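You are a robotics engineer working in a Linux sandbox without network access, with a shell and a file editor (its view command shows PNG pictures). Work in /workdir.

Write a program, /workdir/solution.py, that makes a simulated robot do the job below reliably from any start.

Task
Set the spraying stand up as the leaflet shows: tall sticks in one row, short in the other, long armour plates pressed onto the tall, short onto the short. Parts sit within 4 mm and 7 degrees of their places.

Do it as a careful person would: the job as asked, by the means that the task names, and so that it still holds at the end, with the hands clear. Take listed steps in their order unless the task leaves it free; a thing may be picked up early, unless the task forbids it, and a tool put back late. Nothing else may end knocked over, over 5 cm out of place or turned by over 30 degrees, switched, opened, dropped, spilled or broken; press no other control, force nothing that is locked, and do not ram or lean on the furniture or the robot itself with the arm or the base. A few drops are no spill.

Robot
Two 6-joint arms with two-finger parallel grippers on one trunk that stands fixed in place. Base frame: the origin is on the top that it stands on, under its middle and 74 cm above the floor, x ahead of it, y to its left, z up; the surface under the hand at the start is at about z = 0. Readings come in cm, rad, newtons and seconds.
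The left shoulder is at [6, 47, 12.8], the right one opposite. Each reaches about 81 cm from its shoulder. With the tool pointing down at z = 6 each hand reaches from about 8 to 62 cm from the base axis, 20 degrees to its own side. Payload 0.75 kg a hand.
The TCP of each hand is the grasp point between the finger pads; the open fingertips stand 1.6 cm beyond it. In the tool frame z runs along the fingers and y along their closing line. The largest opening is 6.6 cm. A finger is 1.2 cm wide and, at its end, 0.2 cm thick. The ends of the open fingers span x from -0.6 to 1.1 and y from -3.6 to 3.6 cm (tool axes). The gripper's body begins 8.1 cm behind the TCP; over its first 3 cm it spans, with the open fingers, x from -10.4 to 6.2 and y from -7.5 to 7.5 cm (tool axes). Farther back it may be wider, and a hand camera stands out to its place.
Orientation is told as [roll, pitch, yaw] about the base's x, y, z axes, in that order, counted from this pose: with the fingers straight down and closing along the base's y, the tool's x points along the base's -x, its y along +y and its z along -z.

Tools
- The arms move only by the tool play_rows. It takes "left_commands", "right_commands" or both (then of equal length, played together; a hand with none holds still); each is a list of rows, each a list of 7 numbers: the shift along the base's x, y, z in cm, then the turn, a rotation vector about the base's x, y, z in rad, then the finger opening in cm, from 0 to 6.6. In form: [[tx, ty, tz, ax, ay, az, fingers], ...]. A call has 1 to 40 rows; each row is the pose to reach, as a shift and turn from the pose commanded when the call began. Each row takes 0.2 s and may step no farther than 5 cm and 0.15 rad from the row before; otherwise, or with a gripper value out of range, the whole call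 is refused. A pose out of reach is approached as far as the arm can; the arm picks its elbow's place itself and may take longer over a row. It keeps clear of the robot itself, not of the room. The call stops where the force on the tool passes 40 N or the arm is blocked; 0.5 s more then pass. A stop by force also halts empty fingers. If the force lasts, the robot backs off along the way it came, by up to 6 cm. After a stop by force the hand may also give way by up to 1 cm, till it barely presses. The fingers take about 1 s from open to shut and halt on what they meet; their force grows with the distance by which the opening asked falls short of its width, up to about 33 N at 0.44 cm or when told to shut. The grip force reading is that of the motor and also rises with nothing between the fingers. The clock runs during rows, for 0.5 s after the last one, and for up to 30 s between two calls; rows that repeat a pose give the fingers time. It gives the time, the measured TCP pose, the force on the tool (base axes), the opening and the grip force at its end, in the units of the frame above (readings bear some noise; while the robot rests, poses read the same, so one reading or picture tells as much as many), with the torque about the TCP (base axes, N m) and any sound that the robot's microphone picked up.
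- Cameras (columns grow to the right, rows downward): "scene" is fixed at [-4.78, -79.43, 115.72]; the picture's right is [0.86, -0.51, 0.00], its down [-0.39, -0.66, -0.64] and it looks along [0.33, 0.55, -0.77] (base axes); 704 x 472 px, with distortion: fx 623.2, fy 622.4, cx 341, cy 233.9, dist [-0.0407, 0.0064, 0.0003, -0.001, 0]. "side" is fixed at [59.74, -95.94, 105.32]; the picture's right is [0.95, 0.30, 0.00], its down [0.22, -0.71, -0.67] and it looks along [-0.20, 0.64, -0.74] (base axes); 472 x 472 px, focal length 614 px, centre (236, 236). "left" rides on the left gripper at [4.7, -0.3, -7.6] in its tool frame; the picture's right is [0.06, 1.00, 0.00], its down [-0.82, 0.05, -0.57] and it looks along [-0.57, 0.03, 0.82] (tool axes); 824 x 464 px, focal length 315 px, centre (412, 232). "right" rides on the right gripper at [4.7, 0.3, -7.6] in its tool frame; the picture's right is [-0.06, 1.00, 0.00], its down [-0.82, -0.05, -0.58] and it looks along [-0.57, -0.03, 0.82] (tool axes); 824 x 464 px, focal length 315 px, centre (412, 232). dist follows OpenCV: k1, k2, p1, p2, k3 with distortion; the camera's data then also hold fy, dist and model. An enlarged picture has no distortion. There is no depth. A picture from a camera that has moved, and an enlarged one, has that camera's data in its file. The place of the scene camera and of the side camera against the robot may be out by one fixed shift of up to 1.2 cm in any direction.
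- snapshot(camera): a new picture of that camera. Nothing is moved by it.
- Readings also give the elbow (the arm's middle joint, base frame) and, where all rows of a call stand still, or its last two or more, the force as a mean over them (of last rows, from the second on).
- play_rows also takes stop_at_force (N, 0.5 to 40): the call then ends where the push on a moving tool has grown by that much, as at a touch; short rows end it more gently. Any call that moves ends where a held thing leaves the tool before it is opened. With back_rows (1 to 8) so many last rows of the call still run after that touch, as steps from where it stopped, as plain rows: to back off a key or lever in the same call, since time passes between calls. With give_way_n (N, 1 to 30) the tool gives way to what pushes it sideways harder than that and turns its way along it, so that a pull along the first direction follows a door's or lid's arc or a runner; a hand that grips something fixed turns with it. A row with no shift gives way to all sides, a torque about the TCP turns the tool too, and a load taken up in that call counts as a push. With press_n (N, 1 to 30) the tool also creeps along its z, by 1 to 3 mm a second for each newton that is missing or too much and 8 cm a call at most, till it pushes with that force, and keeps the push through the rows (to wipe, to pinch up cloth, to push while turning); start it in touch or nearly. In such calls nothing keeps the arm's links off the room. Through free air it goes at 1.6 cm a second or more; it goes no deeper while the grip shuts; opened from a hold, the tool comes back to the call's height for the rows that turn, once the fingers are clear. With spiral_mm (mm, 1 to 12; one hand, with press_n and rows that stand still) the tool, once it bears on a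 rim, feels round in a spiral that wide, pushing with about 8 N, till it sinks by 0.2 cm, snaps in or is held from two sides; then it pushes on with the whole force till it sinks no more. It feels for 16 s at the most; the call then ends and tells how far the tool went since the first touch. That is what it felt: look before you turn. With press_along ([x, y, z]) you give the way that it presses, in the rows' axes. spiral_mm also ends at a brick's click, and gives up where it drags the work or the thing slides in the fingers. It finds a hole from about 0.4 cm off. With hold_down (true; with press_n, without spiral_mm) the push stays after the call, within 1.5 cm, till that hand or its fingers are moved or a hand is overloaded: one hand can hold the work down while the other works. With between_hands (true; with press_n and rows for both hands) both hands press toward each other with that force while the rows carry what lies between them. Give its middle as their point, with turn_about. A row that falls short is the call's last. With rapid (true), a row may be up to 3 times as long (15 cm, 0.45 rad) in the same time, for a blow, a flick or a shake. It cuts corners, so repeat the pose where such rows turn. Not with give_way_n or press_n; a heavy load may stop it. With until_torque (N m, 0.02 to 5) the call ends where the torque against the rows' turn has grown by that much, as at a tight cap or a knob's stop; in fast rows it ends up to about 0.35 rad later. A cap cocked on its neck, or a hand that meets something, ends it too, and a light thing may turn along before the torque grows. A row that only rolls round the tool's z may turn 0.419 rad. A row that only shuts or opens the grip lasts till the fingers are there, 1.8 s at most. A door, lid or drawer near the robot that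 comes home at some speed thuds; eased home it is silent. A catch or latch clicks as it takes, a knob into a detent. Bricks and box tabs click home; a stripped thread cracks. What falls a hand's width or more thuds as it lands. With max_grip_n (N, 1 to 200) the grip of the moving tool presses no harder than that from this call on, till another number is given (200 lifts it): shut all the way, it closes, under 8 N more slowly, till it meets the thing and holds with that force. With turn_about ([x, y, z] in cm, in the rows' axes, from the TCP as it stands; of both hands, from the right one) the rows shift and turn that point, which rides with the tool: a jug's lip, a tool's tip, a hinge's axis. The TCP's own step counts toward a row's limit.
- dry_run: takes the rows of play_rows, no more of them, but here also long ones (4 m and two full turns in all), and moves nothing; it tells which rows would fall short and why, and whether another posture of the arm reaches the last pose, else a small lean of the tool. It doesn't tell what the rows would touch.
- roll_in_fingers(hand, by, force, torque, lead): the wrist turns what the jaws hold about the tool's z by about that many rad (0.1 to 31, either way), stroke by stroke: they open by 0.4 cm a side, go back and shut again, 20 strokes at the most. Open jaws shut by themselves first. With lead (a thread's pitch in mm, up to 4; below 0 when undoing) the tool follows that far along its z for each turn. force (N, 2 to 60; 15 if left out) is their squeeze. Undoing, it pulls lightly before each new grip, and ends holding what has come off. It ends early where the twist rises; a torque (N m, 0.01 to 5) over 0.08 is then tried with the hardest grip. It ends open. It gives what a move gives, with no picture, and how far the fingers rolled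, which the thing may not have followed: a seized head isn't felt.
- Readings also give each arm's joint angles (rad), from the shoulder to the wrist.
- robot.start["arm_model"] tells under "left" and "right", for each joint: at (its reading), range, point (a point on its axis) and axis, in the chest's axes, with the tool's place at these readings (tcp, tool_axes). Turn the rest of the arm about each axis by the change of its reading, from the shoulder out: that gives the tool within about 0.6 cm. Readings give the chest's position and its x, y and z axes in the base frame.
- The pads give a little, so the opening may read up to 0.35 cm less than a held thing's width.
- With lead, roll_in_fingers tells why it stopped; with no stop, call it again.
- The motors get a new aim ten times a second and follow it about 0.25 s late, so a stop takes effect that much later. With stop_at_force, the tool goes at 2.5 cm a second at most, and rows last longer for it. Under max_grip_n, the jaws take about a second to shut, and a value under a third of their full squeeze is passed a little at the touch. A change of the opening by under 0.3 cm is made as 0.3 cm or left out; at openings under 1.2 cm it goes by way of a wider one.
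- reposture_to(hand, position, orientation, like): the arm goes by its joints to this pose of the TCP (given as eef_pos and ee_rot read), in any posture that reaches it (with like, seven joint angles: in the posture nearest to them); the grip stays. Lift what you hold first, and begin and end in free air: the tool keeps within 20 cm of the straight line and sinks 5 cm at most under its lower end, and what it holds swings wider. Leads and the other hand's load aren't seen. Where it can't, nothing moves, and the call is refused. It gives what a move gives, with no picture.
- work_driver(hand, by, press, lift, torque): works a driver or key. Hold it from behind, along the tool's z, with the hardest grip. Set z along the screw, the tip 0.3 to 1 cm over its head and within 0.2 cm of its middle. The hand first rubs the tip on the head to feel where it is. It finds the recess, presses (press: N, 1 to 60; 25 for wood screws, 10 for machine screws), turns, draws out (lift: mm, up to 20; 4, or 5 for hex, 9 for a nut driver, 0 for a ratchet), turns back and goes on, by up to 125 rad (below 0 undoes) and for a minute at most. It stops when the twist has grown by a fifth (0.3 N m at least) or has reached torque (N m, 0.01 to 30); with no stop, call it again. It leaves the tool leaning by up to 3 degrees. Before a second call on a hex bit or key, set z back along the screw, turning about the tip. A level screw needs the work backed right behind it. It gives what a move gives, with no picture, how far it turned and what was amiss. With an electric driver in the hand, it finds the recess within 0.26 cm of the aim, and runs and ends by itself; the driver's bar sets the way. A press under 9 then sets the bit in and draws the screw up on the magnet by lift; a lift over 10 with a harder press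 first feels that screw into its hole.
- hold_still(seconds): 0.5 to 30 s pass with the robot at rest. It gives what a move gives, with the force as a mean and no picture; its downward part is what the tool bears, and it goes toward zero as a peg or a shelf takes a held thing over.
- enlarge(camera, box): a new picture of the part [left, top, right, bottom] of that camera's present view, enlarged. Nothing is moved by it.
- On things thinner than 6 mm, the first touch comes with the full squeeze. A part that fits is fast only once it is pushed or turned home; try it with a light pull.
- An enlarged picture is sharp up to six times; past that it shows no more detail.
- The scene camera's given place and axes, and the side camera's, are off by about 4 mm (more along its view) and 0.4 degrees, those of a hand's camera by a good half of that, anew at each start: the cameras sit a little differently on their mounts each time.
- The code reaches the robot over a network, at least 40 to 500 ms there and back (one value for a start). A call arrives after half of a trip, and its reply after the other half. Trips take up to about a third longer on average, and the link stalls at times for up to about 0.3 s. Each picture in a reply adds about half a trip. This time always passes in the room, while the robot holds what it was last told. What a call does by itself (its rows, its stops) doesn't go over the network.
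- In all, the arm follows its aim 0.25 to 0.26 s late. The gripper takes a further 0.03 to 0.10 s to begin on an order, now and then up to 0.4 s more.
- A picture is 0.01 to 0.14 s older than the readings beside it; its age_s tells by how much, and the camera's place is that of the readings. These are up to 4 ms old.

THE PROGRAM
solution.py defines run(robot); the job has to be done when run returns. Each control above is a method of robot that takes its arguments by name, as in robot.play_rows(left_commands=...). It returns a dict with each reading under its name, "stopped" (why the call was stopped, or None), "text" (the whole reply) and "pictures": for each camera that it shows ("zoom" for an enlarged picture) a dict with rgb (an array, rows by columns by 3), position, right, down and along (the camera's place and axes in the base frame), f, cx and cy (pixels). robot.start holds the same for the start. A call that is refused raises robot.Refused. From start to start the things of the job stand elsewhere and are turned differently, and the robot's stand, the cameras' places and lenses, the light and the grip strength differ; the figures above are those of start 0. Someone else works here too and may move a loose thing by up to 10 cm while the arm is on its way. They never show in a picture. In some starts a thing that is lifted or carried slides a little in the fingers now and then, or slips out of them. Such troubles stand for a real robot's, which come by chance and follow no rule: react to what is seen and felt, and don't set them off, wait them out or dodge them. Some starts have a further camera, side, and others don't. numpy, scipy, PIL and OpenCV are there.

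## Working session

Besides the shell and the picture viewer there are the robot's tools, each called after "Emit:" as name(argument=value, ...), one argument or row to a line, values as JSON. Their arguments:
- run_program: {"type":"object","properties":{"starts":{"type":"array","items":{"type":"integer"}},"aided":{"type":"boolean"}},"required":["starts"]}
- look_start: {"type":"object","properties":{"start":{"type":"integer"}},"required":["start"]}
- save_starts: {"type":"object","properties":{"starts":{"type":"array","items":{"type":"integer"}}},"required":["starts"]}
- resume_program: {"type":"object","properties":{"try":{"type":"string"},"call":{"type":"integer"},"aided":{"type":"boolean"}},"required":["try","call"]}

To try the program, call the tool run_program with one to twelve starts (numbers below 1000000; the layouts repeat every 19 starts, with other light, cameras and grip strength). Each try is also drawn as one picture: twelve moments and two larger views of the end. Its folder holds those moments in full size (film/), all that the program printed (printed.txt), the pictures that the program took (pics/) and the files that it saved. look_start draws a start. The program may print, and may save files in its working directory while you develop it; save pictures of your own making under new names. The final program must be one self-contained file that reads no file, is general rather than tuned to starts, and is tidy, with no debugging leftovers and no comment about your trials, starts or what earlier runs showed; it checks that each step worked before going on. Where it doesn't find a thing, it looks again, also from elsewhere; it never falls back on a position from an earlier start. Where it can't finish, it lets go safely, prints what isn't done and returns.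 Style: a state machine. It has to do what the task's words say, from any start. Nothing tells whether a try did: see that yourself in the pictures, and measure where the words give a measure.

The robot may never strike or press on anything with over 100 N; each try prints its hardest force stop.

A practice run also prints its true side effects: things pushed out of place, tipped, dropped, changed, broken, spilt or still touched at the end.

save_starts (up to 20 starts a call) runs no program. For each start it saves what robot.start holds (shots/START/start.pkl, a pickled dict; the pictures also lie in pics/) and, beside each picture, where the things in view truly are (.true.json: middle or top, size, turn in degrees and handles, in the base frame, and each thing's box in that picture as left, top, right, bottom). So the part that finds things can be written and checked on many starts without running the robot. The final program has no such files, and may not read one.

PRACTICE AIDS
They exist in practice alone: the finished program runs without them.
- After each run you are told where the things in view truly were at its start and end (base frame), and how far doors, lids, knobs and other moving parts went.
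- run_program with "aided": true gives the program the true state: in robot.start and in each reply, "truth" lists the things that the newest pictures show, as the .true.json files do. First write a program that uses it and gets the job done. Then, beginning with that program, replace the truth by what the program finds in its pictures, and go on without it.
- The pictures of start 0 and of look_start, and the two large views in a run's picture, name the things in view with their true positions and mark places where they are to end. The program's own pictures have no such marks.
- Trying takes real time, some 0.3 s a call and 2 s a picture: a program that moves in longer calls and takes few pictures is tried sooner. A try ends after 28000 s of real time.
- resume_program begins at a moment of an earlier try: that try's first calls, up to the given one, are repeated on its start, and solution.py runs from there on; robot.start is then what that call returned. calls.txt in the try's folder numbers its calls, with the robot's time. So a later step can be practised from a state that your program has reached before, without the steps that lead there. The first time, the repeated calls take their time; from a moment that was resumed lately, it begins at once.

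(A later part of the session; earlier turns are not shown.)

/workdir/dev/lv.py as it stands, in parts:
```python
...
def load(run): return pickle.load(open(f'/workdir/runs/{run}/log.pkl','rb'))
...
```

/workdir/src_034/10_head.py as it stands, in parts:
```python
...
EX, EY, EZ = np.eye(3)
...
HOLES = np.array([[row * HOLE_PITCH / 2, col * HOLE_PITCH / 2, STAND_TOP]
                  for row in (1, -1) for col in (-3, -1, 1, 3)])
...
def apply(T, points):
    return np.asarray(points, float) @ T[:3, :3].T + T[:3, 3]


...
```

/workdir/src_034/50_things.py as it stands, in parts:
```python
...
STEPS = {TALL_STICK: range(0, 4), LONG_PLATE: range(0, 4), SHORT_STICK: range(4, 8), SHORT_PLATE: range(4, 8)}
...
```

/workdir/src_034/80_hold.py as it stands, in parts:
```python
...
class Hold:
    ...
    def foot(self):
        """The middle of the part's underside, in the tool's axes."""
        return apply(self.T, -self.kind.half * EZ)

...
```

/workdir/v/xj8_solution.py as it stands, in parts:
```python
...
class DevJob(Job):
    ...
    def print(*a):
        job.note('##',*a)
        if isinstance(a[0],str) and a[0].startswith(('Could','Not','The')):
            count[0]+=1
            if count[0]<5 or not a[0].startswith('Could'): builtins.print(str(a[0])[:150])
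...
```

```bash
cd /workdir && cat src/60_world.py; ls runs | tail -5; ls runs/034* | head -30; cat dev/g3.py; cat dev/dbg.py
```

```text
# -------------------------------------------------------------------- world

class World:
    """What is known of the table: its fixtures, the loose parts and the parts on the stand."""
    TABLE_LOW, TABLE_HIGH = np.array([2.0, -58.0]), np.array([66.0, 58.0])
    ARM_BASE_HALF, MAST_HALF = (10.0, 10.0, 1.2), (5.0, 5.0, 3.0)
    ARM_BASE_GUARD, MAST_GUARD = (11.3, 11.1, 8.7), (6.3, 6.3, 6.9)

    def __init__(self, calibration, mat, arms):
        self.calibration, self.mat, self.arms = calibration, mat, arms
        self.racks = {}
        self.leaflet = None
        self.loose = []
        self.mounted = {}
        self.failed_grasps = []
        self.cells = np.mgrid[self.TABLE_LOW[0]:self.TABLE_HIGH[0]:2.5, self.TABLE_LOW[1]:self.TABLE_HIGH[1]:2.5,
                              0:1].reshape(3, -1).T
        self.unseen, self.doubts = np.zeros((2, len(self.cells)))

    def seat(self, kind, hole):
        """The pose in which a part belongs."""
        return self.calibration.stand @ flat_pose(*HOLES[hole, :2], 90 * DEG, STAND_TOP + kind.seat)

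    def grounds(self):
        """The boxes on which parts can lie."""
        stand = self.calibration.stand
        table = pose((40, 0, -5)), (200, 200, 5)
        boxes = [table, (self.mat, (*MAT_HALF, MAT_TOP)), (stand, (*STAND_HALF, STAND_TOP))]
        for side in (-1, 1):
            boxes.append((stand @ pose((side * (STAND_HALF[0] + 0.6), 0, 1.3)), (0.6, 2.7, 0.6)))
            boxes.append((stand @ pose((0, side * (STAND_HALF[1] + 0.6), 1.3)), (2.7, 0.6, 0.6)))
        return boxes + [(rack, RACK_HALF) for rack in self.racks.values()]

    def _leaflet_card(self):
        """The leaflet's face; until it is found, one that may stand anywhere behind the mat."""
        foot = self.mat @ pose((MAT_HALF[0] + 2, 0, 0)) if self.leaflet is None else self.leaflet
        width = LEAFLET_WIDTH + (20 if self.leaflet is None else 1)
        slope = pose((0, 0, 0.5), rot(-EY * LEAFLET_SLOPE))
        return foot @ slope @ pose((LEAFLET_LENGTH / 2 - 0.5, 0, -1.5)), (LEAFLET_LENGTH / 2 + 0.5, width / 2, 1.5)

    def fixtures(self):
        boxes = [self._leaflet_card(), (pose((0, 0, 3)), self.MAST_HALF), (pose((0, 0, 60)), (2.5, 2.5, 60))]
        for x, y, _ in (arm.kin.shoulder for arm in self.arms):
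            boxes += [(pose((x, y, 1.2)), self.ARM_BASE_HALF), (pose((x, y, 7)), (6, 6, 7))]
        return boxes

    def guards(self):
        """The boxes round the robot's body that its controller lets no hand enter, going by its own readings."""
        return [(pose(), self.MAST_GUARD)] + [(pose(arm.kin.shoulder * [1, 1, 0]), half) for arm in self.arms
                                              for half in (self.ARM_BASE_GUARD, (5.8, 5.8, 17.0))]

    def part_boxes(self, without=None):
        return [(part.T, part.kind.half) for part in [*self.loose, *self.mounted.values()] if part is not without]

    def solids(self, without=None):
        return Solids(self.grounds() + self.fixtures() + self.part_boxes(without))

    def is_ready(self, kind, place):
        """Whether a part can go there now: the place is free and, on the stand, a plate finds its stick."""
        bare = isinstance(kind, Plate) and place.mount and (kind.stick, place.mount[1]) not in self.mounted
        return not bare and self.is_free(kind, place.T)

    def untried_places(self, kind):
        """The open places for plates of this kind on whose sticks no plate has been tried yet."""
        sticks = {hole: part for (other, hole), part in self.mounted.items() if other is kind.stick and not part.home}
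        return [place for place in self.open_places(kind) if place.mount[1] in sticks]

    def is_free(self, kind, T, only=None):
        """Whether a part could take this pose without touching a loose one, or only this one."""
        boxes = [(part.T, part.kind.half) for part in self.loose if only in (None, part)]
        return not boxes or (Solids(boxes).distance(apply(T, kind.balls[:, :3])) - kind.balls[:, 3]).min() > -0.35

    def open_places(self, kind):
        """The places on the stand that still wait for a part of this kind."""
        return [Place(self.seat(kind, hole), mount=(kind, hole)) for hole in STEPS[kind]
                if (kind, hole) not in self.mounted]

    def free_spots(self, kind):
        """A few points on the mat, between the arms, with room round them for a part."""
        spots = apply(self.mat, [(x, y, MAT_TOP + 1) for x in (-11, -8, -5) for y in np.arange(-20, 21, 2.5)])
        room = Solids(self.grounds()[2:] + self.part_boxes()).distance(spots) - kind.half.max()
        merit = np.where(room > 1.2, np.minimum(room, 3.5) - 0.25 * np.abs(spots[:, 1]), -np.inf)
        for _ in range(3):
            if np.isfinite(merit.max()):
                spot = spots[merit.argmax()]
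                merit[np.linalg.norm(spots - spot, axis=1) < 4.5] = -np.inf
                yield spot

    def holes_for(self, kind):
        """The open places of this kind on the stand and, for a stick, those in the racks."""
        holes = [hole for rack in self.racks.values() for hole in apply(rack, RACK_HOLES) if isinstance(kind, Stick)]
        places = [Place(pose(hole + kind.seat * EZ), in_hole=True) for hole in holes] + self.open_places(kind)
        return [place for place in places if self.is_ready(kind, place)]

    def resting_places(self, kind, upright=False):
        """Where a part can be put down for the time being: in empty holes and on the mat."""
        places = [Place(place.T, in_hole=True) for place in self.holes_for(kind) if isinstance(kind, Stick)]
        places += [Place(pose((*spot[:2], MAT_TOP + np.abs(rest[2]) @ kind.half), rot(EZ * yaw * DEG) @ rest))
                   for spot in self.free_spots(kind) for rest in kind.RESTS
                   for yaw in range(0, 180 if rest[2, 2] > 0.9 else 360, 30)]
        places.sort(key=lambda place: place.T[2, 2] < 0.9)
        return [place for place in places if place.T[2, 2] > 0.9 or not upright]

    def skew(self, mount):
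        """By how much a mounted part was last seen turned out of line."""
        return offset(self.seat(*mount), self.mounted[mount].T)[5]

    def missing(self, kind):
        """How many parts of this kind are neither mounted nor known to lie somewhere."""
        return len(self.open_places(kind)) - sum(part.kind is kind for part in self.loose)

    def suspect(self, point=None):
        """Marks the table as worth another search: most of all round this point, else round the mat."""
        self.cells[:, 2] = Solids(self.grounds()).height(self.cells) + 0.8
        if point is None:
            away = np.linalg.norm(np.maximum(np.abs(apply(inv(self.mat), self.cells))[:, :2] - MAT_HALF, 0), axis=1)
        else:
            away = np.linalg.norm(self.cells[:, :2] - point[:2], axis=1)
        exposed = Solids(self.fixtures()).hit(self.cells + 40 * EZ, -EZ) > 40
        self.unseen = np.maximum(self.unseen, exposed / (1 + (away / 9) ** 2) ** 1.5)

    def forget(self, part):
        if part in self.loose:
            self.loose.remove(part)
            self.suspect(part.centre)

    def strike_off(self, mount):
        """Notes that a mounted part is gone from its place."""
        if mount in self.mounted:
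            self.suspect(self.mounted.pop(mount).centre)

    def _cover(self, view):
        rays = self.cells - view.eye
        around = view.shows(self.cells + circle(np.zeros(3), 2.0, 6)[0][:, None]).mean(0)
        shown = around ** 2 * view.shows(self.cells) * (self.solids().hit(view.eye, rays) > 1)
        self.unseen *= 1 - 0.95 * shown * ramp(rays @ view.T[:3, 2], 55, 20) * steepness(view.eye, self.cells)

    def sight(self, view, centre, radius, without=None):
        """The view cropped to a place, with all that stands before it masked out; None if out of the picture."""
        crop = view.cropped(centre, radius)
        if crop is not None:
            grid, (height, width) = crop.pixel_grid(3), crop.rgb.shape[:2]
            rays = unit(crop.rays(grid))
            depth = self.solids(without).hit(crop.eye, rays)
            nearer = depth < rays @ (centre - crop.eye)
            met = crop.eye + np.where(nearer, depth, 0)[..., None] * rays
            table_behind = np.any(np.abs(apply(inv(self.mat), crop.on_level(grid, 0.0))[..., :2]) > MAT_HALF, -1)
            hidden = (nearer & (met[..., 2] > centre[2] - 0.2) & (np.linalg.norm(met - centre, axis=-1) > 1.0)
                      & (table_behind | (met[..., 2] > MAT_TOP + 0.1)))
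            bare = depth >= Solids(self.grounds()).hit(crop.eye, rays)
            hidden, bare = (mask.repeat(3, 0).repeat(3, 1)[:height, :width] for mask in (hidden, bare))
            crop.masks["free"][hidden] = 0
            crop.masks["bare"] = grown(bare.astype(np.uint8) * 255, -3)
        return crop

    def sight_of(self, view, part):
        """The same for a part; None unless most of it shows."""
        sight = self.sight(view, part.centre, max(np.linalg.norm(part.kind.half), 2.5) + 0.6, part)
        shown = sight is not None and sight.shows(part.kind.core(part.T)).mean() > 0.7
        return sight if shown else None

    def fit_resting(self, kind, T, sights):
        """Fits a part that is mounted, stands in a hole, lies on the ground or leans on an edge."""
        centre, grounds = T[:3, 3], Solids(self.grounds())
        if isinstance(kind, Plate) and centre[2] > STAND_TOP + kind.seat - 1:
            return fit_pose(kind, T, sights, pose(centre), (0.3, 0.3, 0.2, 2 * DEG, 2 * DEG, 0.5))
        if isinstance(kind, Stick) and T[2, 2] > 0.9:
            foot = pose((*centre[:2], grounds.height(centre)))
            return fit_pose(kind, shifted(foot, kind.seat * EZ), sights, foot, (0.7, 0.7, 0.1, DEG, DEG, 1e-3))
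        levels = grounds.height(apply(T, LATTICE * (kind.half + 0.4)))
        ground = levels[np.abs(levels - centre[2] + kind.depth(T)).argmin()]
        level = pose(centre, kind.levelled(T[:3, :3]))
        leaning = np.ptp(levels) > 0.1 and not is_near(T, level, 1, 6 * DEG)
        T, give = (T, 7 * DEG) if leaning else (level, 0.7 * DEG)
        for _ in range(1 + leaning):
            T = shifted(T, (ground + kind.depth(T) - T[2, 3]) * EZ)
            fit = fit_pose(kind, T, sights, pose(T[:3, 3]), (2, 2, 0.04 + 0.06 * leaning, give, give, 0.5))
            T = fit.T
        return fit

    def _is_borne(self, fit):
        """Whether a loose part could rest like that: not sunk in the ground, and with something under its middle."""
        if fit.T[2, 3] > STAND_TOP + fit.kind.seat - 1 or (isinstance(fit.kind, Stick) and fit.T[2, 2] > 0.9):
            return True
        points = apply(fit.T, LATTICE * fit.kind.half)
        gaps = Solids(self.grounds()).distance(points)
        feet = points[gaps < 0.3, :2] - fit.T[:2, 3]
        return gaps.min() > -0.35 and len(feet) > 0 and (feet @ compass(8).T).max(0).min() > -0.3

    def _best_fit(self, guesses, sights):
        """The likeliest of these guesses, fitted."""
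        fits = [self.fit_resting(kind, T, sights) for kind, T in guesses]
        weights = np.array([min(sight.scale_at(fits[0].T[:3, 3]), 20) for sight in sights]) ** 2
        costs = [np.average([fit.kind.mismatch(sight, fit.T) for sight in sights], weights=weights)
                 - 0.3 * fit.found + 0.3 * (not self._is_borne(fit)) + 0.03 * fit.kind.oddness(fit.T) for fit in fits]
        return fits[np.argmin(costs)]

    def _unexplained(self, view, without=None):
        """The view with all masked out that known things account for."""
        known, rest = view.blank(), copy.copy(view)
        for T, half in [self._leaflet_card()] + self.part_boxes(without):
            view.silhouette(apply(T, np.mgrid[-1:1:9j, -1:1:9j, -1:1:2j].reshape(3, -1).T * half), known)
        for hole in apply(self.calibration.stand, HOLES):
            view.silhouette(circle(hole, RING_RADIUS + 0.1, 10)[0], known)
        rest.masks = dict(view.masks, free=view.masks["free"] & ~grown(known, 1))
        return rest

    def _blobs(self, view, colour):
        """Outlines of the patches of this colour, and the ground under each."""
        patches = (view.masks[colour] & view.masks["free"] > 127).astype(np.uint8)
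        grounds = Solids([(shifted(T, 0.6 * EZ), half) for T, half in self.grounds()])
        for contour in cv2.findContours(grown(grown(patches, -1), 1), cv2.RETR_EXTERNAL, cv2.CHAIN_APPROX_NONE)[0]:
            blob = contour[:, 0].astype(float)
            ray = view.rays(blob.mean(0))
            if ray[2] > -0.3 * np.linalg.norm(ray):
                continue
            point = view.eye + grounds.hit(view.eye, ray) * ray
            scale = view.scale_at(point)
            if (scale > 6 and 0.7 < cv2.contourArea(contour) / scale ** 2 < 22
                    and np.all(point[:2] > self.TABLE_LOW) and np.all(point[:2] < self.TABLE_HIGH)):
                yield blob, point

    def _guesses(self, view, blob, point, colour):
        """The likeliest kinds and poses for a blob: flat on each level near it, or leaning from one to another."""
        kinds = [kind for kind in STEPS if kind.colour == colour]
        if isinstance(kinds[0], Stick):
            return [(kinds[0], T) for T in kinds[0].guesses(view, point, Solids(self.grounds()))]
        ring, _, outward = circle(point, 2.2, 24)
        levels = Solids(self.grounds()).height(ring).round(1)
        supports = [(level, np.eye(3)) for level in np.unique(levels)]
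        if len(supports) > 1:
            axis = unit(np.cross(levels @ outward, EZ))
            supports += [(levels.min(), rot(axis * lean * DEG)) for lean in (13, 27)]
        guesses = []
        for ground, tilt in supports:
            ranked = sorted(guesses_from_blob(view, blob, ground, tilt, kinds), key=lambda guess: guess[0])
            guesses += [guess for guess in ranked if guess[0] < ranked[0][0] + 0.1][:8]
        return [(kind, T) for error, kind, T in guesses if error < 0.35]

    @staticmethod
    def _credible(fit, sight):
        return fit.seen > 0.55 and fit.found > 0.55 and fit.kind.shows_in(sight, fit.T)

    def study(self, part, view):
        """Judges anew what a loose part is and how it lies; tells whether it is there and known well enough."""
        sight = self.sight_of(view, part)
        if sight is None:
            return isinstance(part.kind, Stick) and part.best_scale > 10
        guesses = [(part.kind, part.T)]
        if isinstance(part.kind, Plate) or not part.upright:
            rest = self._unexplained(view, part)
            for blob, point in self._blobs(rest, part.kind.colour):
                if np.linalg.norm(point - part.centre) < 2:
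                    guesses += self._guesses(rest, blob, point, part.kind.colour)
        sights = [sight] + part.sights
        fit = self._best_fit(guesses, sights)
        if not self._credible(fit, sight) and part.sights:
            sights = [sight]
            fit = self._best_fit(guesses, sights)
        if not self._credible(fit, sight):
            return False
        part.kind, part.T = fit.kind, closest_twin(fit.kind, fit.T, part.T)
        part.sights = sights[:1] + sorted(sights[1:], key=lambda old: -old.scale_at(part.centre))[:2]
        return True

    def _fit_seated(self, kind, seat, sight):
        """Fits a part that stands in a hole or sits on a pin, however it is turned there."""
        turns = (0, -20, 20, -45, 45, 70, -70) if isinstance(kind, Plate) else (0,)
        return self._best_fit([(kind, seat @ flat_pose(0, 0, turn * DEG)) for turn in turns], [sight])

    def verify(self, mount, view):
        """Whether the view shows a mounted part well, and at its place; one that is plainly gone is struck off."""
        part, seat = self.mounted[mount], self.seat(*mount)
        part.T = seat @ flat_pose(0, 0, self.skew(mount))
        sight, plate = self.sight_of(view, part), isinstance(part.kind, Plate)
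        if sight is None or sight.scale_at(part.centre) < 10 or (plate and steepness(view.eye, part.centre) < 0.75):
            return False
        fit = self._fit_seated(part.kind, seat, sight)
        if self._credible(fit, sight) and np.linalg.norm(fit.T[:3, 3] - seat[:3, 3]) < 0.7:
            part.T = closest_twin(part.kind, fit.T, seat)
            return True
        if part.kind.presence(sight, seat) < 0.3:
            self.strike_off(mount)
        return False

    def _presence(self, view, part):
        """How much of a part shows its colour where it should be, and the sight; nan where the view can't tell."""
        sight = self.sight_of(view, part)
        if sight is None or sight.scale_at(part.centre) < 6 or part.kind.end_on(part.T, view.eye):
            return np.nan, None
        return part.kind.presence(sight, part.T), sight

    def _scan_seats(self, view):
        """Keeps track of the bare sticks on the stand, and finds parts that got into a hole or onto a pin unnoticed."""
        for kind, hole in list(self.mounted):
            bare = isinstance(kind, Stick) and sum(other == hole for _, other in self.mounted) == 1
            if bare and self._presence(view, self.mounted[kind, hole])[0] < 0.1:
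                self.strike_off((kind, hole))
        for kind in STEPS:
            for place in self.holes_for(kind) if self.missing(kind) > 0 else []:
                presence, sight = self._presence(view, Part(kind, place.T))
                if presence > (0.6 if isinstance(kind, Stick) else 0.4):
                    self._add(self._fit_seated(kind, place.T, sight), sight, place.mount)

    def scan(self, view):
        """Drops the parts that are gone, refines the loose ones that show well and adds new ones."""
        self._cover(view)
        for part in list(self.loose):
            presence, sight = self._presence(view, part)
            if presence < 0.15:
                self.forget(part)
            elif sight:
                closer = sight.scale_at(part.centre) > (0.8 if isinstance(part.kind, Plate) else 1.5) * part.best_scale
                if closer or len(part.sights) < 2:
                    self.study(part, view)
        self._scan_seats(view)
        rest = self._unexplained(view)
        for colour in [kind.colour for kind in (TALL_STICK, SHORT_STICK) if self.missing(kind) > 0] + [Plate.colour]:
            for blob, point in self._blobs(rest, colour):
                guesses = self._guesses(rest, blob, point, colour)
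                sight = self.sight(view, point, 3.0 if colour == "grey" else 6.0) if guesses else None
                if sight is not None:
                    self._add(self._best_fit(guesses, [sight]), sight)

    def add_rack(self, kind, rack, views):
        """Takes in a rack and the sticks that stand in it, and sets the rack right by them."""
        self.racks[kind] = rack
        parts = [Part(kind, pose(hole + kind.seat * EZ)) for hole in apply(rack, RACK_HOLES)]
        self.loose += parts
        shifts = []
        for part in parts:
            sights = [sight for sight in (self.sight_of(view, part) for view in views) if sight is not None]
            part.sights = sorted(sights, key=lambda sight: -sight.scale_at(part.centre))[:3]
            if part.sights:
                fit = self.fit_resting(kind, part.T, part.sights)
                shifts.append(fit.T[:3, 3] - part.centre)
                part.T = fit.T
        if shifts:
            self.racks[kind] = shifted(rack, np.median(shifts, 0) * [1, 1, 0])

    def _add(self, fit, sight, mount=None):
        """Takes in a new part; if it does not show well enough, its place is marked for a closer look."""
        if Solids(self.part_boxes() + self.fixtures()).distance(fit.kind.core(fit.T)).min() < -0.1:
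            return
        part = Part(fit.kind, fit.T, [sight])
        vague = isinstance(fit.kind, Plate) and (fit.seen < 0.75 or fit.found < 0.7 or not self._is_borne(fit))
        if vague or not self._credible(fit, sight):
            cell = np.linalg.norm(self.cells - part.centre, axis=1).argmin()
            self.doubts[cell] += 1
            self.unseen[cell] += (3 + 17 * ramp(fit.found, 0.4, 0.9)) / self.doubts[cell] ** 2
        elif mount:
            self.mounted[mount] = part
        else:
            self.loose.append(part)


034_start107
034_start108
034_start109
034_start110
034_start111
runs/034_start100:
calls.pkl
calls.txt
film
film.png
log.pkl
pics
printed.txt
solution.py
trace.txt

runs/034_start101:
calls.pkl
calls.txt
film
film.png
log.pkl
pics
printed.txt
solution.py
trace.txt

runs/034_start102:
calls.pkl
calls.txt
film
film.png
log.pkl
pics
printed.txt
from lv import *
C=pickle.load(open(f'/workdir/runs/{sys.argv[1]}/calls.pkl','rb'));lo,hi=int(sys.argv[2]),int(sys.argv[3]);pat=sys.argv[4];last=set()
for i in range(lo,hi):
    f,k,r=C[i];h='left' if 'left_commands' in k else 'right'
    s=set((t['name'][0]+t['name'].split()[-1][0],*t['centre'],t['tilt'])+((t['yaw'],) if 'plate' in t['name'] else ()) for t in r['truth'] or [] if any(p in t['name'] for p in pat.split(',')))
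    print(i,f[:4],h[0],r.get('t'),r.get(h+'_eef_pos',''),r.get(h+'_force',''),r.get(h+'_opening',''),r.get('heard',''),r['stopped'] or '',sorted(s-last) if i>lo else '');last=s


import pickle,time,traceback,builtins
np.set_printoptions(precision=2,suppress=True,linewidth=200)
class Spy:
    def __init__(s,robot): s.r=robot; s.calls=[]; s.start=robot.start; s.Refused=robot.Refused; s.last=robot.start
    def __getattr__(s,n):
        f=getattr(s.r,n)
        def g(**k):
            r=f(**k); s.last=r; s.calls.append((n,k,{a:b for a,b in r.items() if a not in('pictures','text')})); return r
        return g
class DevJob(Job):
    STOP=None
    def __init__(s,robot):
        super().__init__(robot);s.log=[];s.f=open('trace.txt','w');s.state=None;s.t0=time.time()
    def note(s,*a): builtins.print(*a,file=s.f,flush=True)
    def step(s,state):
        s.state=state;t=time.process_time();n=len(s.robot.calls)
        new=super().step(state)
        x=''
        if state is State.CHOOSE and new is State.APPROACH:
            l=s.leg;x=f'{l.arm.name} {l.part.kind.name} {l.part.centre} up{l.part.T[2,:3]} w{l.width} -> {l.place.mount[1] if l.place.mount else l.place.T[:3,3]} cost {l.cost:.1f} z{(l.part.T@l.grasp)[:3,2]}'
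        if state in(State.ORIENT,State.SEARCH) and s.world: x=str([s.world.missing(k) for k in STEPS])
        if s.hold and hasattr(s.hold,'fit'): x+=f' hold {s.hold.T[:3,3]} found {s.hold.fit.found:.2f} seen {s.hold.fit.seen:.2f} miss {np.array(s.miss())}'
        if state is State.CHECK and s.place.mount in s.world.mounted: x=str(offset(s.world.seat(*s.place.mount),s.world.mounted[s.place.mount].T)*[1,1,1,57,57,57])+str(s.world.mounted[s.place.mount].home)
        s.note(f"{state.name}>{new.name} call {n}-{len(s.robot.calls)} look {len(s.log)} t {s.robot.last.get('t')} cpu {time.process_time()-t:.1f} {x}")
        if s.STOP and s.STOP(s): return State.FINISH
        return new
    def look(s):
        v=super().look();w=s.world;h=s.hold
        s.log.append(dict(state=s.state.name,call=len(s.robot.calls),arm=s.arm.name,T=v.T,tool=v.tool,q=s.arm.q,opening=s.arm.opening,marks=v.marks,stand=w.calibration.stand,mat=w.mat,bal=s.balance[s.arm.name],
            racks={k.name:r for k,r in w.racks.items()},leaflet=w.leaflet,loose=[(p.kind.name,p.T) for p in w.loose],mounted=[(k.name,i) for k,i in w.mounted],hold=h and (h.kind.name,h.T,h.width),
            target=s.leg and (s.leg.part.kind.name,s.leg.part.T),truth=s.robot.last.get('truth'),x=w.calibration.x.copy()))
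        return v
def run(robot):
    global print
    job=DevJob(Spy(robot));count=[0]
    def print(*a):
        job.note('##',*a)
        if isinstance(a[0],str) and a[0].startswith(('Could','Not','The')):
            count[0]+=1
            if count[0]<5 or not a[0].startswith('Could'): builtins.print(str(a[0])[:150])
    try: job.run()
    except Exception: builtins.print(traceback.format_exc()[-700:]);job.note(traceback.format_exc())
    finally:
        pickle.dump(job.log,open('log.pkl','wb'));pickle.dump(job.robot.calls,open('calls.pkl','wb'));job.f.close()
        builtins.print('real',round(time.time()-job.t0),'cpu',round(time.process_time()),'troubles',job.troubles)
```

```bash
cd /workdir && for s in 102 103 106 109 107 108; do echo "== $s"; grep -n -B4 -A5 -E "misses its hole|does not come over" runs/034_start$s/trace.txt | cut -c1-170; done
```

```text
== 102
3-APPROACH>GRIP call 28-31 look 13 t None cpu 1.2 
4-GRIP>CARRY call 31-39 look 14 t 99.6 cpu 0.2 
5-CARRY>ALIGN call 39-41 look 15 t 104.7 cpu 0.2 
6-ALIGN>INSERT call 41-48 look 18 t None cpu 1.9 
7:## Could not put a stick into its hole: the tall stick misses its hole
8-INSERT>RECOVER call 48-51 look 19 t None cpu 0.2 
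9-RECOVER>CARRY call 51-55 look 19 t 122.3 cpu 0.0 
10-CARRY>ALIGN call 55-57 look 20 t 125.5 cpu 0.2 
11-ALIGN>INSERT call 57-61 look 22 t None cpu 1.4 
12-INSERT>RELEASE call 61-66 look 23 t 136.0 cpu 0.2 
== 103
11-APPROACH>GRIP call 60-62 look 21 t None cpu 3.8 
12-GRIP>CARRY call 62-71 look 22 t 150.3 cpu 0.2 
13-CARRY>ALIGN call 71-73 look 23 t 155.3 cpu 0.2 
14-ALIGN>INSERT call 73-77 look 25 t None cpu 1.5 
15:## Could not put a stick into its hole: the tall stick misses its hole
16-INSERT>RECOVER call 77-81 look 26 t None cpu 0.2 
17-RECOVER>CARRY call 81-85 look 26 t 170.1 cpu 0.0 
18-CARRY>ALIGN call 85-87 look 27 t 171.7 cpu 0.2 
19-ALIGN>INSERT call 87-94 look 30 t None cpu 1.9 
20-INSERT>RELEASE call 94-99 look 31 t 185.1 cpu 0.2 
== 106
106-APPROACH>GRIP call 378-380 look 98 t None cpu 2.5 
107-GRIP>CARRY call 380-388 look 99 t 695.9 cpu 0.1 
108-CARRY>ALIGN call 388-390 look 100 t 700.3 cpu 0.2 
109-ALIGN>INSERT call 390-393 look 102 t None cpu 0.9 
110:## Could not put a stick into its hole: the short stick misses its hole
111-INSERT>RECOVER call 393-397 look 103 t None cpu 0.2 
112-RECOVER>CARRY call 397-402 look 103 t 714.8 cpu 0.0 
113-CARRY>ALIGN call 402-404 look 104 t 716.4 cpu 0.2 
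114-ALIGN>INSERT call 404-408 look 106 t None cpu 1.0 
115-INSERT>RELEASE call 408-414 look 107 t 728.0 cpu 0.2 
== 109
21-APPROACH>GRIP call 63-65 look 25 t None cpu 0.3 
22-GRIP>CARRY call 65-73 look 26 t 181.8 cpu 0.2 
23-CARRY>ALIGN call 73-75 look 27 t 186.7 cpu 0.2 
24-ALIGN>INSERT call 75-78 look 29 t None cpu 3.4 
25:## Could not put a stick into its hole: the tall stick misses its hole
26-INSERT>RECOVER call 78-81 look 30 t None cpu 0.2 
27-RECOVER>CARRY call 81-87 look 30 t 204.1 cpu 0.0 
28-CARRY>ALIGN call 87-89 look 31 t 205.8 cpu 0.2 
29-ALIGN>INSERT call 89-91 look 33 t None cpu 3.4 
30-INSERT>RELEASE call 91-96 look 34 t 216.1 cpu 0.2 
== 107
85-CHOOSE>APPROACH call 317-317 look 83 t None cpu 0.3 left long plate [47.16 41.86  0.64] up[-0.01  0.    1.  ] w1.8 -> 2 cost 3.1 z[ 0.    0.25 -0.97]
86-APPROACH>GRIP call 317-319 look 84 t None cpu 3.9 
87-GRIP>CARRY call 319-326 look 85 t 570.9 cpu 2.5 
88-CARRY>ALIGN call 326-329 look 86 t 578.7 cpu 0.2 
89:## Could not line the part up just above its place: the long plate does not come over its place
90-ALIGN>RECOVER call 329-341 look 90 t 591.3 cpu 2.0 
91-RECOVER>CARRY call 341-345 look 90 t 597.5 cpu 0.0 
92-CARRY>ALIGN call 345-347 look 91 t 599.0 cpu 0.2 
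93-ALIGN>TRY_ON call 347-356 look 94 t None cpu 1.5 
94-TRY_ON>PRESS call 356-361 look 94 t 616.8 cpu 0.0 
== 108
124-CARRY>ALIGN call 435-437 look 116 t 722.4 cpu 0.1 
125-ALIGN>TRY_ON call 437-442 look 118 t None cpu 2.2 
126-TRY_ON>CARRY call 442-451 look 118 t 742.4 cpu 0.0 
127-CARRY>ALIGN call 451-453 look 119 t 744.3 cpu 0.3 
128:## Could not line the part up just above its place: the short plate does not come over its place
129-ALIGN>RECOVER call 453-470 look 123 t 763.3 cpu 1.6 
130-RECOVER>CARRY call 470-476 look 123 t 771.6 cpu 0.0 
131-CARRY>ALIGN call 476-478 look 124 t 773.2 cpu 0.3 
132-ALIGN>TRY_ON call 478-484 look 126 t None cpu 1.0 
133-TRY_ON>PRESS call 484-490 look 126 t 788.6 cpu 0.0 
```

```bash
cd /workdir && cat src/70_plan.py | sed -n 1,311p
```

```text
# ----------------------------------------------------------------- planning

BACK_OFF, LIFT = 5.0, 3.2
MARGINS, MARGIN_COSTS = (0.75, 0.4, 0.25), (0.0, 0.5, 2.0)


def corridor(tools):
    """Round each grasp: the poses that the open hand passes, then those of the laden one."""
    return np.array([tools, backed(tools, BACK_OFF / 2), backed(tools, BACK_OFF),
                     shifted(tools, LIFT / 2 * EZ), shifted(tools, LIFT * EZ)])


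class Room:
    """The free space round one arm."""

    def __init__(self, world, arm, without=None):
        self.arm = arm
        grounds = world.grounds()
        table, (mat, half) = grounds[:2]
        self.floor = Solids([table, (mat, np.add(half, (0.25, 0.25, 0)))])
        self.things = Solids(grounds[2:] + world.fixtures() + world.part_boxes(without))
        self.parts, self.guards = Solids(world.part_boxes(without)), Solids(world.guards())

    def gaps(self, q, balls):
        """For each posture, how far these balls of the hand keep from the floor and from all else."""
        tools, joints = self.arm.bones(q)
        elbow, wrist = joints[..., 1:2, :], joints[..., 2:, :]
        centres, as_read = (balls[:, :3] @ T[..., :3, :3].swapaxes(-1, -2) + T[..., None, :3, 3]
                            for T in (tools, self.arm.kin.forward(q)))
        forearm = wrist + np.array([[0.2], [0.4], [0.6]]) * (elbow - wrist)
        jutting = (balls[:, 3] > 1) & (np.hypot(balls[:, 0], balls[:, 1]) > 4)
        own = np.linalg.norm(centres[..., jutting, None, :] - forearm[..., None, :, :], axis=-1).min(-1)
        own = np.minimum((own - balls[jutting, 3] - 2.5).min(-1),
                         (self.guards.distance(as_read) - balls[:, 3]).min(-1) + 0.7)
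        others = np.minimum((self.things.distance(centres) - balls[:, 3]).min(-1),
                            self.things.distance(forearm).min(-1) - 3.5)
        return (self.floor.distance(centres) - balls[:, 3]).min(-1), np.minimum(others, own)

    def strain(self, tools, widths):
        """What it costs the arm to take these grasps, as if nothing stood in the way; inf where it can't."""
        tilt = np.arccos(np.clip(-tools[..., 2, 2], -1, 1))
        use = tilt < 63 * DEG
        cost = np.full(use.shape, np.inf)
        if use.any():
            tips = np.vstack([finger_corners(0, side, FINGER[:1]) for side in (-1, 1)])
            spread = np.broadcast_to(widths, use.shape)[use, None, None] / 2 + MARGINS[1]
            tips = tips + spread * np.outer(np.repeat([-1, 1], 4), EY)
            tips = tips @ tools[use][:, :3, :3].swapaxes(1, 2) + tools[use][:, None, :3, 3]
            use[use] = self.floor.distance(tips).min(-1) > 0.06
        if use.any():
            q = self.arm.joints_for(corridor(tools[use])[::2])
            comfort = self.arm.kin.comfort(q).min(0)
            total = (1.5 * ramp(comfort, 0.35, 0.0) ** 2 + 0.15 * np.abs(q[0, :, 3]) + 0.1 * np.abs(q[0, :, 5])
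                     + 2.5 * ramp(tilt[use], 22 * DEG, 63 * DEG) ** 2)
            cost[use] = np.where(comfort > 0.03, total, np.inf)
        return cost

    def crowding(self, tools, width):
        """What the things near the hand add to the cost of these grasps, and how far to open for each."""
        def gap(q, opening):
            floor, others = self.gaps(q, hand_balls(opening))
            return np.minimum(np.where(floor > 0.03, 8 * floor, -1), others).min(0)

        q = self.arm.joints_for(corridor(tools))
        openings = np.minimum(width + 2 * np.array(MARGINS), WIDE_OPEN)
        gaps = np.minimum([gap(q[:3], opening) for opening in openings], gap(q[3:], width))
        costs = 2.5 * ramp(gaps, 1.4, 0.2) ** 2 + 24 * ramp(gaps, 0.25, -0.35) + np.c_[list(MARGIN_COSTS)]
        costs[~(gaps > -0.35)] = np.inf
        return costs.min(0), openings[costs.argmin(0)]

    def obscurity(self, tools, point):
        """From 0 to 1, how nearly other parts hide this point from the hand's camera while both come down."""
        line = point + np.linspace(0.25, 0.9, 12)[:, None, None] * ((tools @ self.arm.eye)[:, :3, 3] - point)
        return ramp(self.parts.distance(np.vstack([line + lift * EZ for lift in (0.8, 2.0)])).min(0), 0.6, 0.1)

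    def opening_for(self, tool, width):
        """How far to open for this one grasp; None if it can't be taken."""
        if np.isfinite(self.strain(tool[None], width)[0]):
            costs, openings = self.crowding(tool[None], width)
            if np.isfinite(costs[0]):
                return openings[0]
        return None

    def _leeway(self, waypoints, balls):
        """By how much a path keeps the distance that is asked of it, and its least distance."""
        pieces = [np.linspace(a, b, int(np.abs(b - a).max() / 0.03) + 2) for a, b in zip(waypoints, waypoints[1:])]
        q = np.vstack(pieces)
        floor, others = self.gaps(q, balls)
        gaps = np.minimum(floor, others)
        way = 8 * np.r_[0, np.cumsum(np.abs(np.diff(q, axis=0)).max(1))]
        asked = np.minimum(np.minimum(gaps[0] + way, gaps[-1] + way[-1] - way) - 0.25, 2.0)
        return (gaps - asked).min(), gaps.min() - min(gaps[0], gaps[-1], 0.8)

    def _detours(self, start, goal):
        """Joint waypoints between two postures: the plainest first, then some at random."""
        kin, random = self.arm.kin, np.random.default_rng(0)
        up = np.eye(6)[1] * kin.signs[1]
        lifts = sorted(itertools.product((0, 0.12, 0.25, 0.45), repeat=2), key=sum)
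        drawn_in = kin.inverse(pose(kin.shoulder + (30, 0, 14), tool_rotation(0, 15 * DEG)))
        ends = [np.r_[q[0], drawn_in[1:5], q[5]] for q in (start, goal)]
        yield from ([start + a * up, goal + b * up] for a, b in lifts)
        yield from ([start + a * up, *ends, goal + b * up] for a, b in lifts)
        for _ in range(300):
            shares = np.sort(random.uniform(-0.3, 1.3, (2, 6)).clip(0, 1), 0)
            vias = start + shares * (goal - start) + random.normal(0, 0.15, (2, 6)) + random.uniform(0, 0.4) * up
            if kin.comfort(vias).min() > 0.03:
                yield [start + random.uniform(0, 0.15) * up, *vias, goal + random.uniform(0, 0.15) * up]

    def path(self, goal, balls):
        """Joint waypoints from where the arm is to the posture goal, or None."""
        start, best = self.arm.q, (-np.inf, None)
        if self.arm.kin.comfort(goal) < 0:
            return None
        for count, detour in enumerate(self._detours(start, goal)):
            waypoints = [start, *detour, goal]
            leeway, least = self._leeway(waypoints, balls)
            if least > -0.3 and leeway > best[0]:
                best = leeway, [b for a, b in zip(waypoints, waypoints[1:]) if np.any(a != b)] or [goal]
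            if best[0] >= -0.01 * max(count - 30, 0):
                break
        return best[1]


class Reach:
    """What it costs each arm to hold a part with each grasp in one place; crowding is added when asked for."""
    UNCHECKED = 0.1

    def __init__(self, rooms, kind, place, grasps, settling=(0,)):
        self.rooms, self.place, self.grasps = rooms, place, grasps
        self.base = apply(place.T, kind.hull[:, 2].min() * EZ)
        poses, extras = [], []
        for roll in settling:
            tipped = place.T @ pose(rotation=rot(EX * roll))
            rise = (np.abs(tipped[2, :3]) - np.abs(place.T[2, :3])) @ kind.half
            poses += list(shifted(tipped, rise * EZ) @ kind.SYMMETRIES)
            extras += [0.8 * (roll != 0)] * len(kind.SYMMETRIES)
        self.poses = np.array(poses)
        self.tools = self.poses[:, None] @ grasps.tools
        self.costs = np.array([room.strain(self.tools, grasps.widths) for room in rooms]) + np.c_[extras]
        if place.in_hole or place.mount:
            self.costs[..., ~grasps.firm] = np.inf
        self.best = self.costs.min(1) + self.UNCHECKED
        self.choices = {}

    def shun(self, part, failed_grasps):
        """Makes a part dearer by its failures, and most of all the grasps like those that failed."""
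        self.costs += 1.5 * part.failures
        for arm, tool in failed_grasps:
            cosines = (np.einsum("...ij,ij->...", self.tools[..., :3, :3], tool[:3, :3]) - 1) / 2
            index = [room.arm for room in self.rooms].index(arm)
            near = ramp(np.linalg.norm(self.tools[..., :3, 3] - tool[:3, 3], axis=-1), 4.0, 2.0)
            self.costs[index] += 4 * near * ramp(np.arccos(cosines.clip(-1, 1)), 40 * DEG, 5 * DEG)
        self.best = self.costs.min(1) + self.UNCHECKED

    def check(self, arm, grasp):
        """Works out the true cost; tells whether it was known before."""
        if (arm, grasp) in self.choices:
            return True
        costs = self.costs[arm, :, grasp]
        order = np.argsort(costs)[:max(1, min(12, np.isfinite(costs).sum()))]
        self.best[arm, grasp], self.choices[arm, grasp] = np.inf, None
        if np.isfinite(costs[order[0]]):
            crowding, openings = self.rooms[arm].crowding(self.tools[order, grasp], self.grasps.widths[grasp])
            if self.place.in_hole or self.place.mount:
                crowding += 1.5 * self.rooms[arm].obscurity(self.tools[order, grasp], self.base)
            k = np.argmin(costs[order] + crowding)
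            self.best[arm, grasp] = costs[order[k]] + crowding[k]
            self.choices[arm, grasp] = self.poses[order[k]], openings[k]
        return False


@dataclass
class Leg:
    """One transfer of a part: by which arm and grasp (the tool in the part's axes), and where to."""
    cost: float
    arm: Arm
    part: Part
    grasp: np.ndarray
    width: float
    opening: float
    place: Place


class Planner:
    """Finds the cheapest way for parts of one kind to their places, by way of resting places if need be."""
    LEG_COST = 2.0

    def __init__(self, world, kind, parts):
        self.world, self.kind, self.arms = world, kind, world.arms
        self.rooms = [Room(world, arm) for arm in self.arms]
        self.sources = []
        for part in parts:
            rooms = [Room(world, arm, part) for arm in self.arms]
            self.sources.append(Reach(rooms, kind, Place(part.T, part=part), kind.grasps))
            self.sources[-1].shun(part, world.failed_grasps)
        self.stages = None

    def _stage(self):
        places = self.world.resting_places(self.kind)
        self.stages = [(Reach(self.rooms, self.kind, place, self.kind.grasps, self.kind.SETTLING),
                        Reach(self.rooms, self.kind, place, self.kind.grasps)) for place in places]

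    def _cheapest(self, goals, stages):
        """The cheapest chain of (reach, arm, grasp) by the costs as they are known so far, and its cost."""
        takes, puts = self.sources + [take for _, take in stages], goals + [put for put, _ in stages]
        take = np.array([reach.best for reach in takes]) + self.kind.grasps.costs + self.LEG_COST
        put = np.array([reach.best for reach in puts])
        to_go = np.r_[np.zeros(len(goals)), np.full(len(stages), np.inf)]
        for _ in range(4):
            held = put + to_go[:, None, None]
            totals = (take + held.min(0)).reshape(len(takes), -1)
            to_go[len(goals):] = totals[len(self.sources):].min(1)
        index = totals[:len(self.sources)].min(1).argmin()
        cost, chain = totals[index].min(), []
        while np.isfinite(cost):
            arm, grasp = np.unravel_index(totals[index].argmin(), put.shape[1:])
            target = held[:, arm, grasp].argmin()
            chain += [(takes[index], arm, grasp), (puts[target], arm, grasp)]
            if target < len(goals):
                break
            index = target - len(goals) + len(self.sources)
        return cost, chain

    def _settled(self, goals, stages):
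        while True:
            cost, chain = self._cheapest(goals, stages)
            if all([reach.check(arm, grasp) for reach, arm, grasp in chain]):
                return cost, chain

    def route(self, places, direct=False):
        """The first leg of the cheapest way to any of these places, or None."""
        if not self.sources or not places:
            return None
        goals = [Reach(self.rooms, self.kind, place, self.kind.grasps) for place in places]
        cost, chain = self._settled(goals, [])
        if cost > 2 * self.LEG_COST + 1 and not direct:
            if self.stages is None:
                self._stage()
            cost, chain = self._settled(goals, [stage for stage in self.stages
                                                if all(np.linalg.norm(stage[0].place.T[:2, 3] - place.T[:2, 3]) > 1
                                                       for place in places if place.mount)])
        if not chain:
            return None
        (source, arm, grasp), (target, _, _) = chain[:2]
        taken, opening = source.choices[arm, grasp]
        part, grasps = source.place.part, self.kind.grasps
        return Leg(cost, self.arms[arm], part, inv(part.T) @ taken @ grasps.tools[grasp],
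                   grasps.widths[grasp], opening, target.place)


def find_handle(world, part, T):
    """A leg that takes a mounted plate by its sides as if it had the pose T, or None."""
    grasps, place = part.kind.grasps, Place(T, in_hole=True)
    reach = Reach([Room(world, arm, part) for arm in world.arms], part.kind, place, grasps)
    reach.shun(part, world.failed_grasps)
    while True:
        arm, grasp = np.unravel_index(np.argmin(reach.best + grasps.costs), reach.best.shape)
        if np.isinf(reach.best[arm, grasp]):
            return None
        if reach.check(arm, grasp):
            taken, opening = reach.choices[arm, grasp]
            return Leg(reach.best[arm, grasp], world.arms[arm], part, inv(T) @ taken @ grasps.tools[grasp],
                       grasps.widths[grasp], opening, place)


def find_drops(world, hold):
    """Tool poses, the best first, that bring a part down on a free spot of the mat, however it is held."""
    turns = np.array([pose(rotation=tool_rotation(yaw * DEG, lean * DEG))
                      for yaw in range(0, 360, 30) for lean in range(-50, 51, 10)])
    balls = hold.balls()
    lowest = (turns[:, 2, :3] @ balls[:, :3].T - balls[:, 3]).min(1)
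    middles = turns[:, :3, :3] @ hold.T[:3, 3]
    room, drops = Room(world, hold.arm), []
    for spot in world.free_spots(hold.kind):
        tools = shifted(turns, np.c_[spot[:2] - middles[:, :2], MAT_TOP + 0.15 - lowest])
        costs = room.strain(tools, hold.width) + 3 * (middles[:, 2] - lowest)
        usable = np.flatnonzero(np.isfinite(costs))
        if len(usable):
            costs[usable] += room.crowding(tools[usable], hold.width)[0]
            drops += [(costs[k], tools[k]) for k in np.argsort(costs)[:3] if np.isfinite(costs[k])]
    return [tool for _, tool in sorted(drops, key=lambda drop: drop[0])]


def find_vantage(world, points, weights, at_work, random):
    """The arm and the tool pose from which most of these weighted points show, or None."""
    count, solids, best = 400, world.solids(), (0.0, None)
    targets = points[random.choice(len(points), count, p=weights / weights.sum())]
    tools = np.array([pose(target, tool_rotation(random.uniform(-np.pi, np.pi), random.uniform(-15, 40) * DEG))
                      for target in targets])
    for arm in world.arms:
        camera = arm.camera_in_tool()
        aims = apply(camera, np.outer(random.uniform(16, 25, count), unit((0, -0.3, 1))))
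        poses = shifted(tools, -np.einsum("nij,nj->ni", tools[:, :3, :3], aims))
        q = arm.joints_for(poses)
        use = arm.kin.comfort(q) > 0.1
        poses, q, cameras = poses[use], q[use], poses[use] @ camera
        x, y, z = np.moveaxis((points - cameras[:, None, :3, 3]) @ cameras[:, :3, :3], -1, 0)
        clear_of_fingers = (y < -0.15 * z) | (np.abs(x) < 0.28 * z)
        worth = weights * (np.abs(x) < 1.15 * z) * (np.abs(y) < 0.65 * z) * clear_of_fingers
        worth *= ramp(z, 55, 20) * steepness(cameras[:, None, :3, 3], points) ** 2
        worth *= (1 + 0.3 * (arm is at_work)) / (1 + 0.08 * np.abs(q - arm.q).max(-1, keepdims=True))
        ranking = np.argsort(-worth.sum(1))[:40]
        if len(ranking):
            roomy = np.minimum(*Room(world, arm).gaps(q[ranking], hand_balls(WIDE_OPEN))) > 1.8
            for k in ranking[roomy][:12]:
                eye = cameras[k, :3, 3]
                score = np.sum(worth[k] * (solids.hit(eye, points - eye) > 0.95))
                best = max(best, (score, (arm, poses[k])), key=lambda entry: entry[0])
    return best[1]
```

```bash
cd /workdir/dev && cat lv.py | head -60; cat > u1.py <<'E'
from lv import *
run,lo,hi=sys.argv[1],int(sys.argv[2]),int(sys.argv[3])
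C=pickle.load(open(f'/workdir/runs/{run}/calls.pkl','rb'));L=pickle.load(open(f'/workdir/runs/{run}/log.pkl','rb'))
for e in L:
    if lo<=e['call']<=hi and e['hold']:
        name,T,w=e['hold'];k=[k for k in STEPS if k.name==name][0]
        P=e['tool']@T;foot=apply(P,-k.half*EZ);H=apply(e['stand'],HOLES);j=np.linalg.norm(H[:,:2]-foot[:2],axis=1).argmin()
        tr=[t for t in e['truth'] or [] if t['name']==name and np.linalg.norm(np.array(t['centre'])-P[:3,3])<1.5]
        st=[t for t in e['truth'] or [] if 'stand' in t['name']]
        print(e['state'],e['call'],e['arm'],'foot-hole',foot-H[j],'centre',P[:3,3],'tilt',round(np.degrees(np.arccos(P[2,2])),1),'truth',[(t['centre'],t['tilt']) for t in tr],'stand',e['stand'][:2,3],[t['centre'][:2] for t in st])
for i in range(lo,hi):
    f,k,r=C[i];h='left' if 'left_commands' in k else 'right'
    if f=='play_rows':print(i,r.get(h+'_eef_pos',''),r.get(h+'_force',''))
E
python u1.py 034_start102 44 51; python u1.py 034_start103 74 81;python u1.py 034_start106 391 397;python u1.py 034_start109 76 81
```

```text
import pickle,numpy as np,sys,cv2,json,time
sys.path.insert(0,'/workdir/dev')
from lib import *
np.set_printoptions(precision=2,suppress=True,linewidth=200)
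def mkview(e):
    v=View(e['p'],e['bal']);v.T=e['T'];v.tool=e['tool'];v.raw=e['p']['rgb'];v.tag=e.get('tag','');v.e=e
    if e['p']['f']<400: v.hide_fingers(e['opening'])
    return v
def load(run): return pickle.load(open(f'/workdir/runs/{run}/log.pkl','rb'))
def sheet(ims,n=2,scale=1,name='z'):
    ims=list(ims)
    while len(ims)%n: ims.append(ims[0]*0)
    im=np.vstack([np.hstack(ims[i:i+n]) for i in range(0,len(ims),n)])
    if scale!=1: im=cv2.resize(im,None,fx=scale,fy=scale,interpolation=cv2.INTER_AREA)
    cv2.imwrite(f'/workdir/v/{name}.png',im[:,:,::-1])
def drawbox(im,v,T,half,col=(0,255,0),k=1,o=(0,0)):
    import itertools
    C=np.array(list(itertools.product((-1,1),repeat=3)))
    for i in range(8):
        for j in range(i):
            if np.abs(C[i]-C[j]).sum()==2:
                p=(v.project(apply(T,np.linspace(C[i],C[j],12)*half))-o+0.5)*k-0.5;p=p[np.isfinite(p).all(1)&(np.abs(p)<5000).all(1)]
                if len(p)>1: cv2.polylines(im,[(p*16).astype(np.int32)],False,col,1,cv2.LINE_AA,4)
def truth(s):
    import re
    out=[];on=False
    for l in open('/workdir/v/a1.txt'):
        if l.startswith('start'): on=int(l.split()[1])==s%19;continue
        if on:
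            m=re.match(r'\s*(\w+) .*?(\w+) (\[.*?\]) (\[.*?\]) (\S+) (\S+)',l);out.append((m[1]+' '+m[2],np.array(eval(m[3])),float(m[5]),float(m[6]),eval(m[4])))
    return out
def mkworld(L):
    S=L[-1]['stand'];cal=Calibration(('left','right'),np.r_[S[:2,3],np.arctan2(S[1,0],S[0,0])])
    return World(cal,L[0]['mat'],[(6,47,0),(6,-47,0)])
KINDS={k.name:k for k in STEPS}
def load2(run):
    import glob,os
    L=load(run);P=sorted((f for f in glob.glob(f'/workdir/runs/{run}/pics/*.png') if not os.path.basename(f).startswith('000')),key=lambda f:int(os.path.basename(f).split('_')[0]))
    assert len(P)>=len(L),(len(P),len(L))
    for e,f in zip(L,P): e['file']=f
    return L
def view2(e):
    p=json.load(open(e['file'][:-3]+'json'));p['rgb']=cv2.imread(e['file'])[:,:,::-1]
    v=View(p,e['bal']);v.T=e['T'];v.tool=e['tool'];v.raw=np.ascontiguousarray(p['rgb']);v.e=e;v.marks=e['marks'];v.hide_fingers(e['opening']);v.blend_label(e['mat']);return v
class FakeArm:
    def __init__(s,y): s.kin=type('K',(),dict(shoulder=np.array([6,y,12.8])))
def world2(e,parts=True):
    S=e['stand'];cal=Calibration(('left','right'),np.r_[S[:2,3],np.arctan2(S[1,0],S[0,0])])
    w=World(cal,e['mat'],[FakeArm(47),FakeArm(-47)]);w.racks={KINDS[k]:r for k,r in e['racks'].items()};w.leaflet=e['leaflet']
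    if parts:
        w.loose=[Part(KINDS[k],T) for k,T in e['loose']];w.mounted={(KINDS[k],i):Part(KINDS[k],w.seat(KINDS[k],i)) for k,i in e['mounted']}
    return w
def to_true(e,start):
    T=truth(start);m=np.mean([t[1][:2] for t in T if 'stick' in t[0]],0)-[8.65,0]
    return flat_pose(*m,0)@inv(e['mat'])
def tname(t): n=t['name'].split();return n[0]+' '+n[-1]
def crop_draw(v,centre,half,k,draw):
    c=v.project(centre);o=np.maximum((c-half).astype(int),0);im=np.zeros((2*half,2*half,3),np.uint8);a=v.raw[o[1]:o[1]+2*half,o[0]:o[0]+2*half];im[:a.shape[0],:a.shape[1]]=a
    im=cv2.resize(im,None,fx=k,fy=k,interpolation=cv2.INTER_CUBIC)
    def dots(P,col):
ALIGN 44 left foot-hole [0.   0.35 0.19] centre [44.37 -7.36  8.34] tilt 1.7 truth [] stand [41.59  0.47] []
ALIGN 48 left foot-hole [0.03 0.1  0.13] centre [44.39 -7.58  8.28] tilt 1.5 truth [] stand [41.59  0.46] []
INSERT 51 left foot-hole [ 0.44 -0.4   0.09] centre [44.7  -7.95  8.24] tilt 1.4 truth [] stand [41.59  0.46] []
44 [43.9, -8.26, 10.33] [-8.8, 10.8, -0.9]
45 [44.12, -8.53, 10.56] [2.9, -3.6, 1.3]
46 [44.04, -8.37, 10.26] [0.5, -0.1, 1.5]
48 [44.19, -8.6, 10.32] [1.2, -1.7, 2.6]
49 [44.27, -8.73, 10.19] [7.1, -10.6, 9.7]
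ALIGN 74 left foot-hole [-0.25 -0.12  1.15] centre [45.19 -6.84  9.3 ] tilt 1.6 truth [] stand [42.6  -4.01] []
ALIGN 77 left foot-hole [ 0.16 -0.08  0.31] centre [45.57 -6.76  8.46] tilt 1.3 truth [] stand [42.6  -4.01] []
INSERT 81 left foot-hole [ 0.27 -0.19  0.15] centre [45.66 -6.79  8.3 ] tilt 1.5 truth [] stand [42.61 -4.01] []
74 [44.48, -7.27, 11.92] [2.6, -3.0, 3.0]
75 [44.5, -7.26, 11.45] [2.2, -4.1, 2.9]
77 [44.65, -7.42, 11.24] [6.6, -7.6, 6.7]
78 [44.66, -7.44, 11.23] [8.4, -10.7, 9.2]
79 [44.64, -7.35, 11.23] [1.2, -2.3, 8.5]
ALIGN 391 right foot-hole [0.08 0.24 1.73] centre [39.34  3.44  8.38] tilt 1.1 truth [] stand [42.    0.44] []
ALIGN 393 right foot-hole [ 0.04 -0.04  0.36] centre [39.29  3.19  7.  ] tilt 1.6 truth [] stand [42.    0.44] []
INSERT 397 right foot-hole [ 0.19  0.16 -0.08] centre [39.41  3.35  6.56] tilt 2.0 truth [] stand [42.01  0.44] []
391 [38.98, 2.45, 8.34] [1.5, 3.1, 2.8]
393 [39.17, 2.6, 8.0] [0.4, 2.3, 1.9]
394 [39.18, 2.64, 7.97] [2.2, 5.7, 11.5]
395 [39.11, 2.56, 7.88] [-4.3, -3.1, 9.2]
ALIGN 76 left foot-hole [-0.3   0.32  0.61] centre [44.5  -1.31  8.76] tilt 0.4 truth [] stand [42.08  1.08] []
ALIGN 78 left foot-hole [-0.05 -0.01  0.31] centre [44.7  -1.58  8.46] tilt 0.8 truth [] stand [42.08  1.07] []
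INSERT 81 left foot-hole [ 0.28 -0.42  0.15] centre [44.99 -1.93  8.29] tilt 1.7 truth [] stand [42.08  1.07] []
76 [44.16, -2.36, 11.3] [-2.0, 3.2, 1.3]
78 [44.35, -2.6, 11.23] [0.6, -0.6, 2.1]
79 [44.39, -2.67, 11.15] [-0.8, 0.6, 9.7]
```

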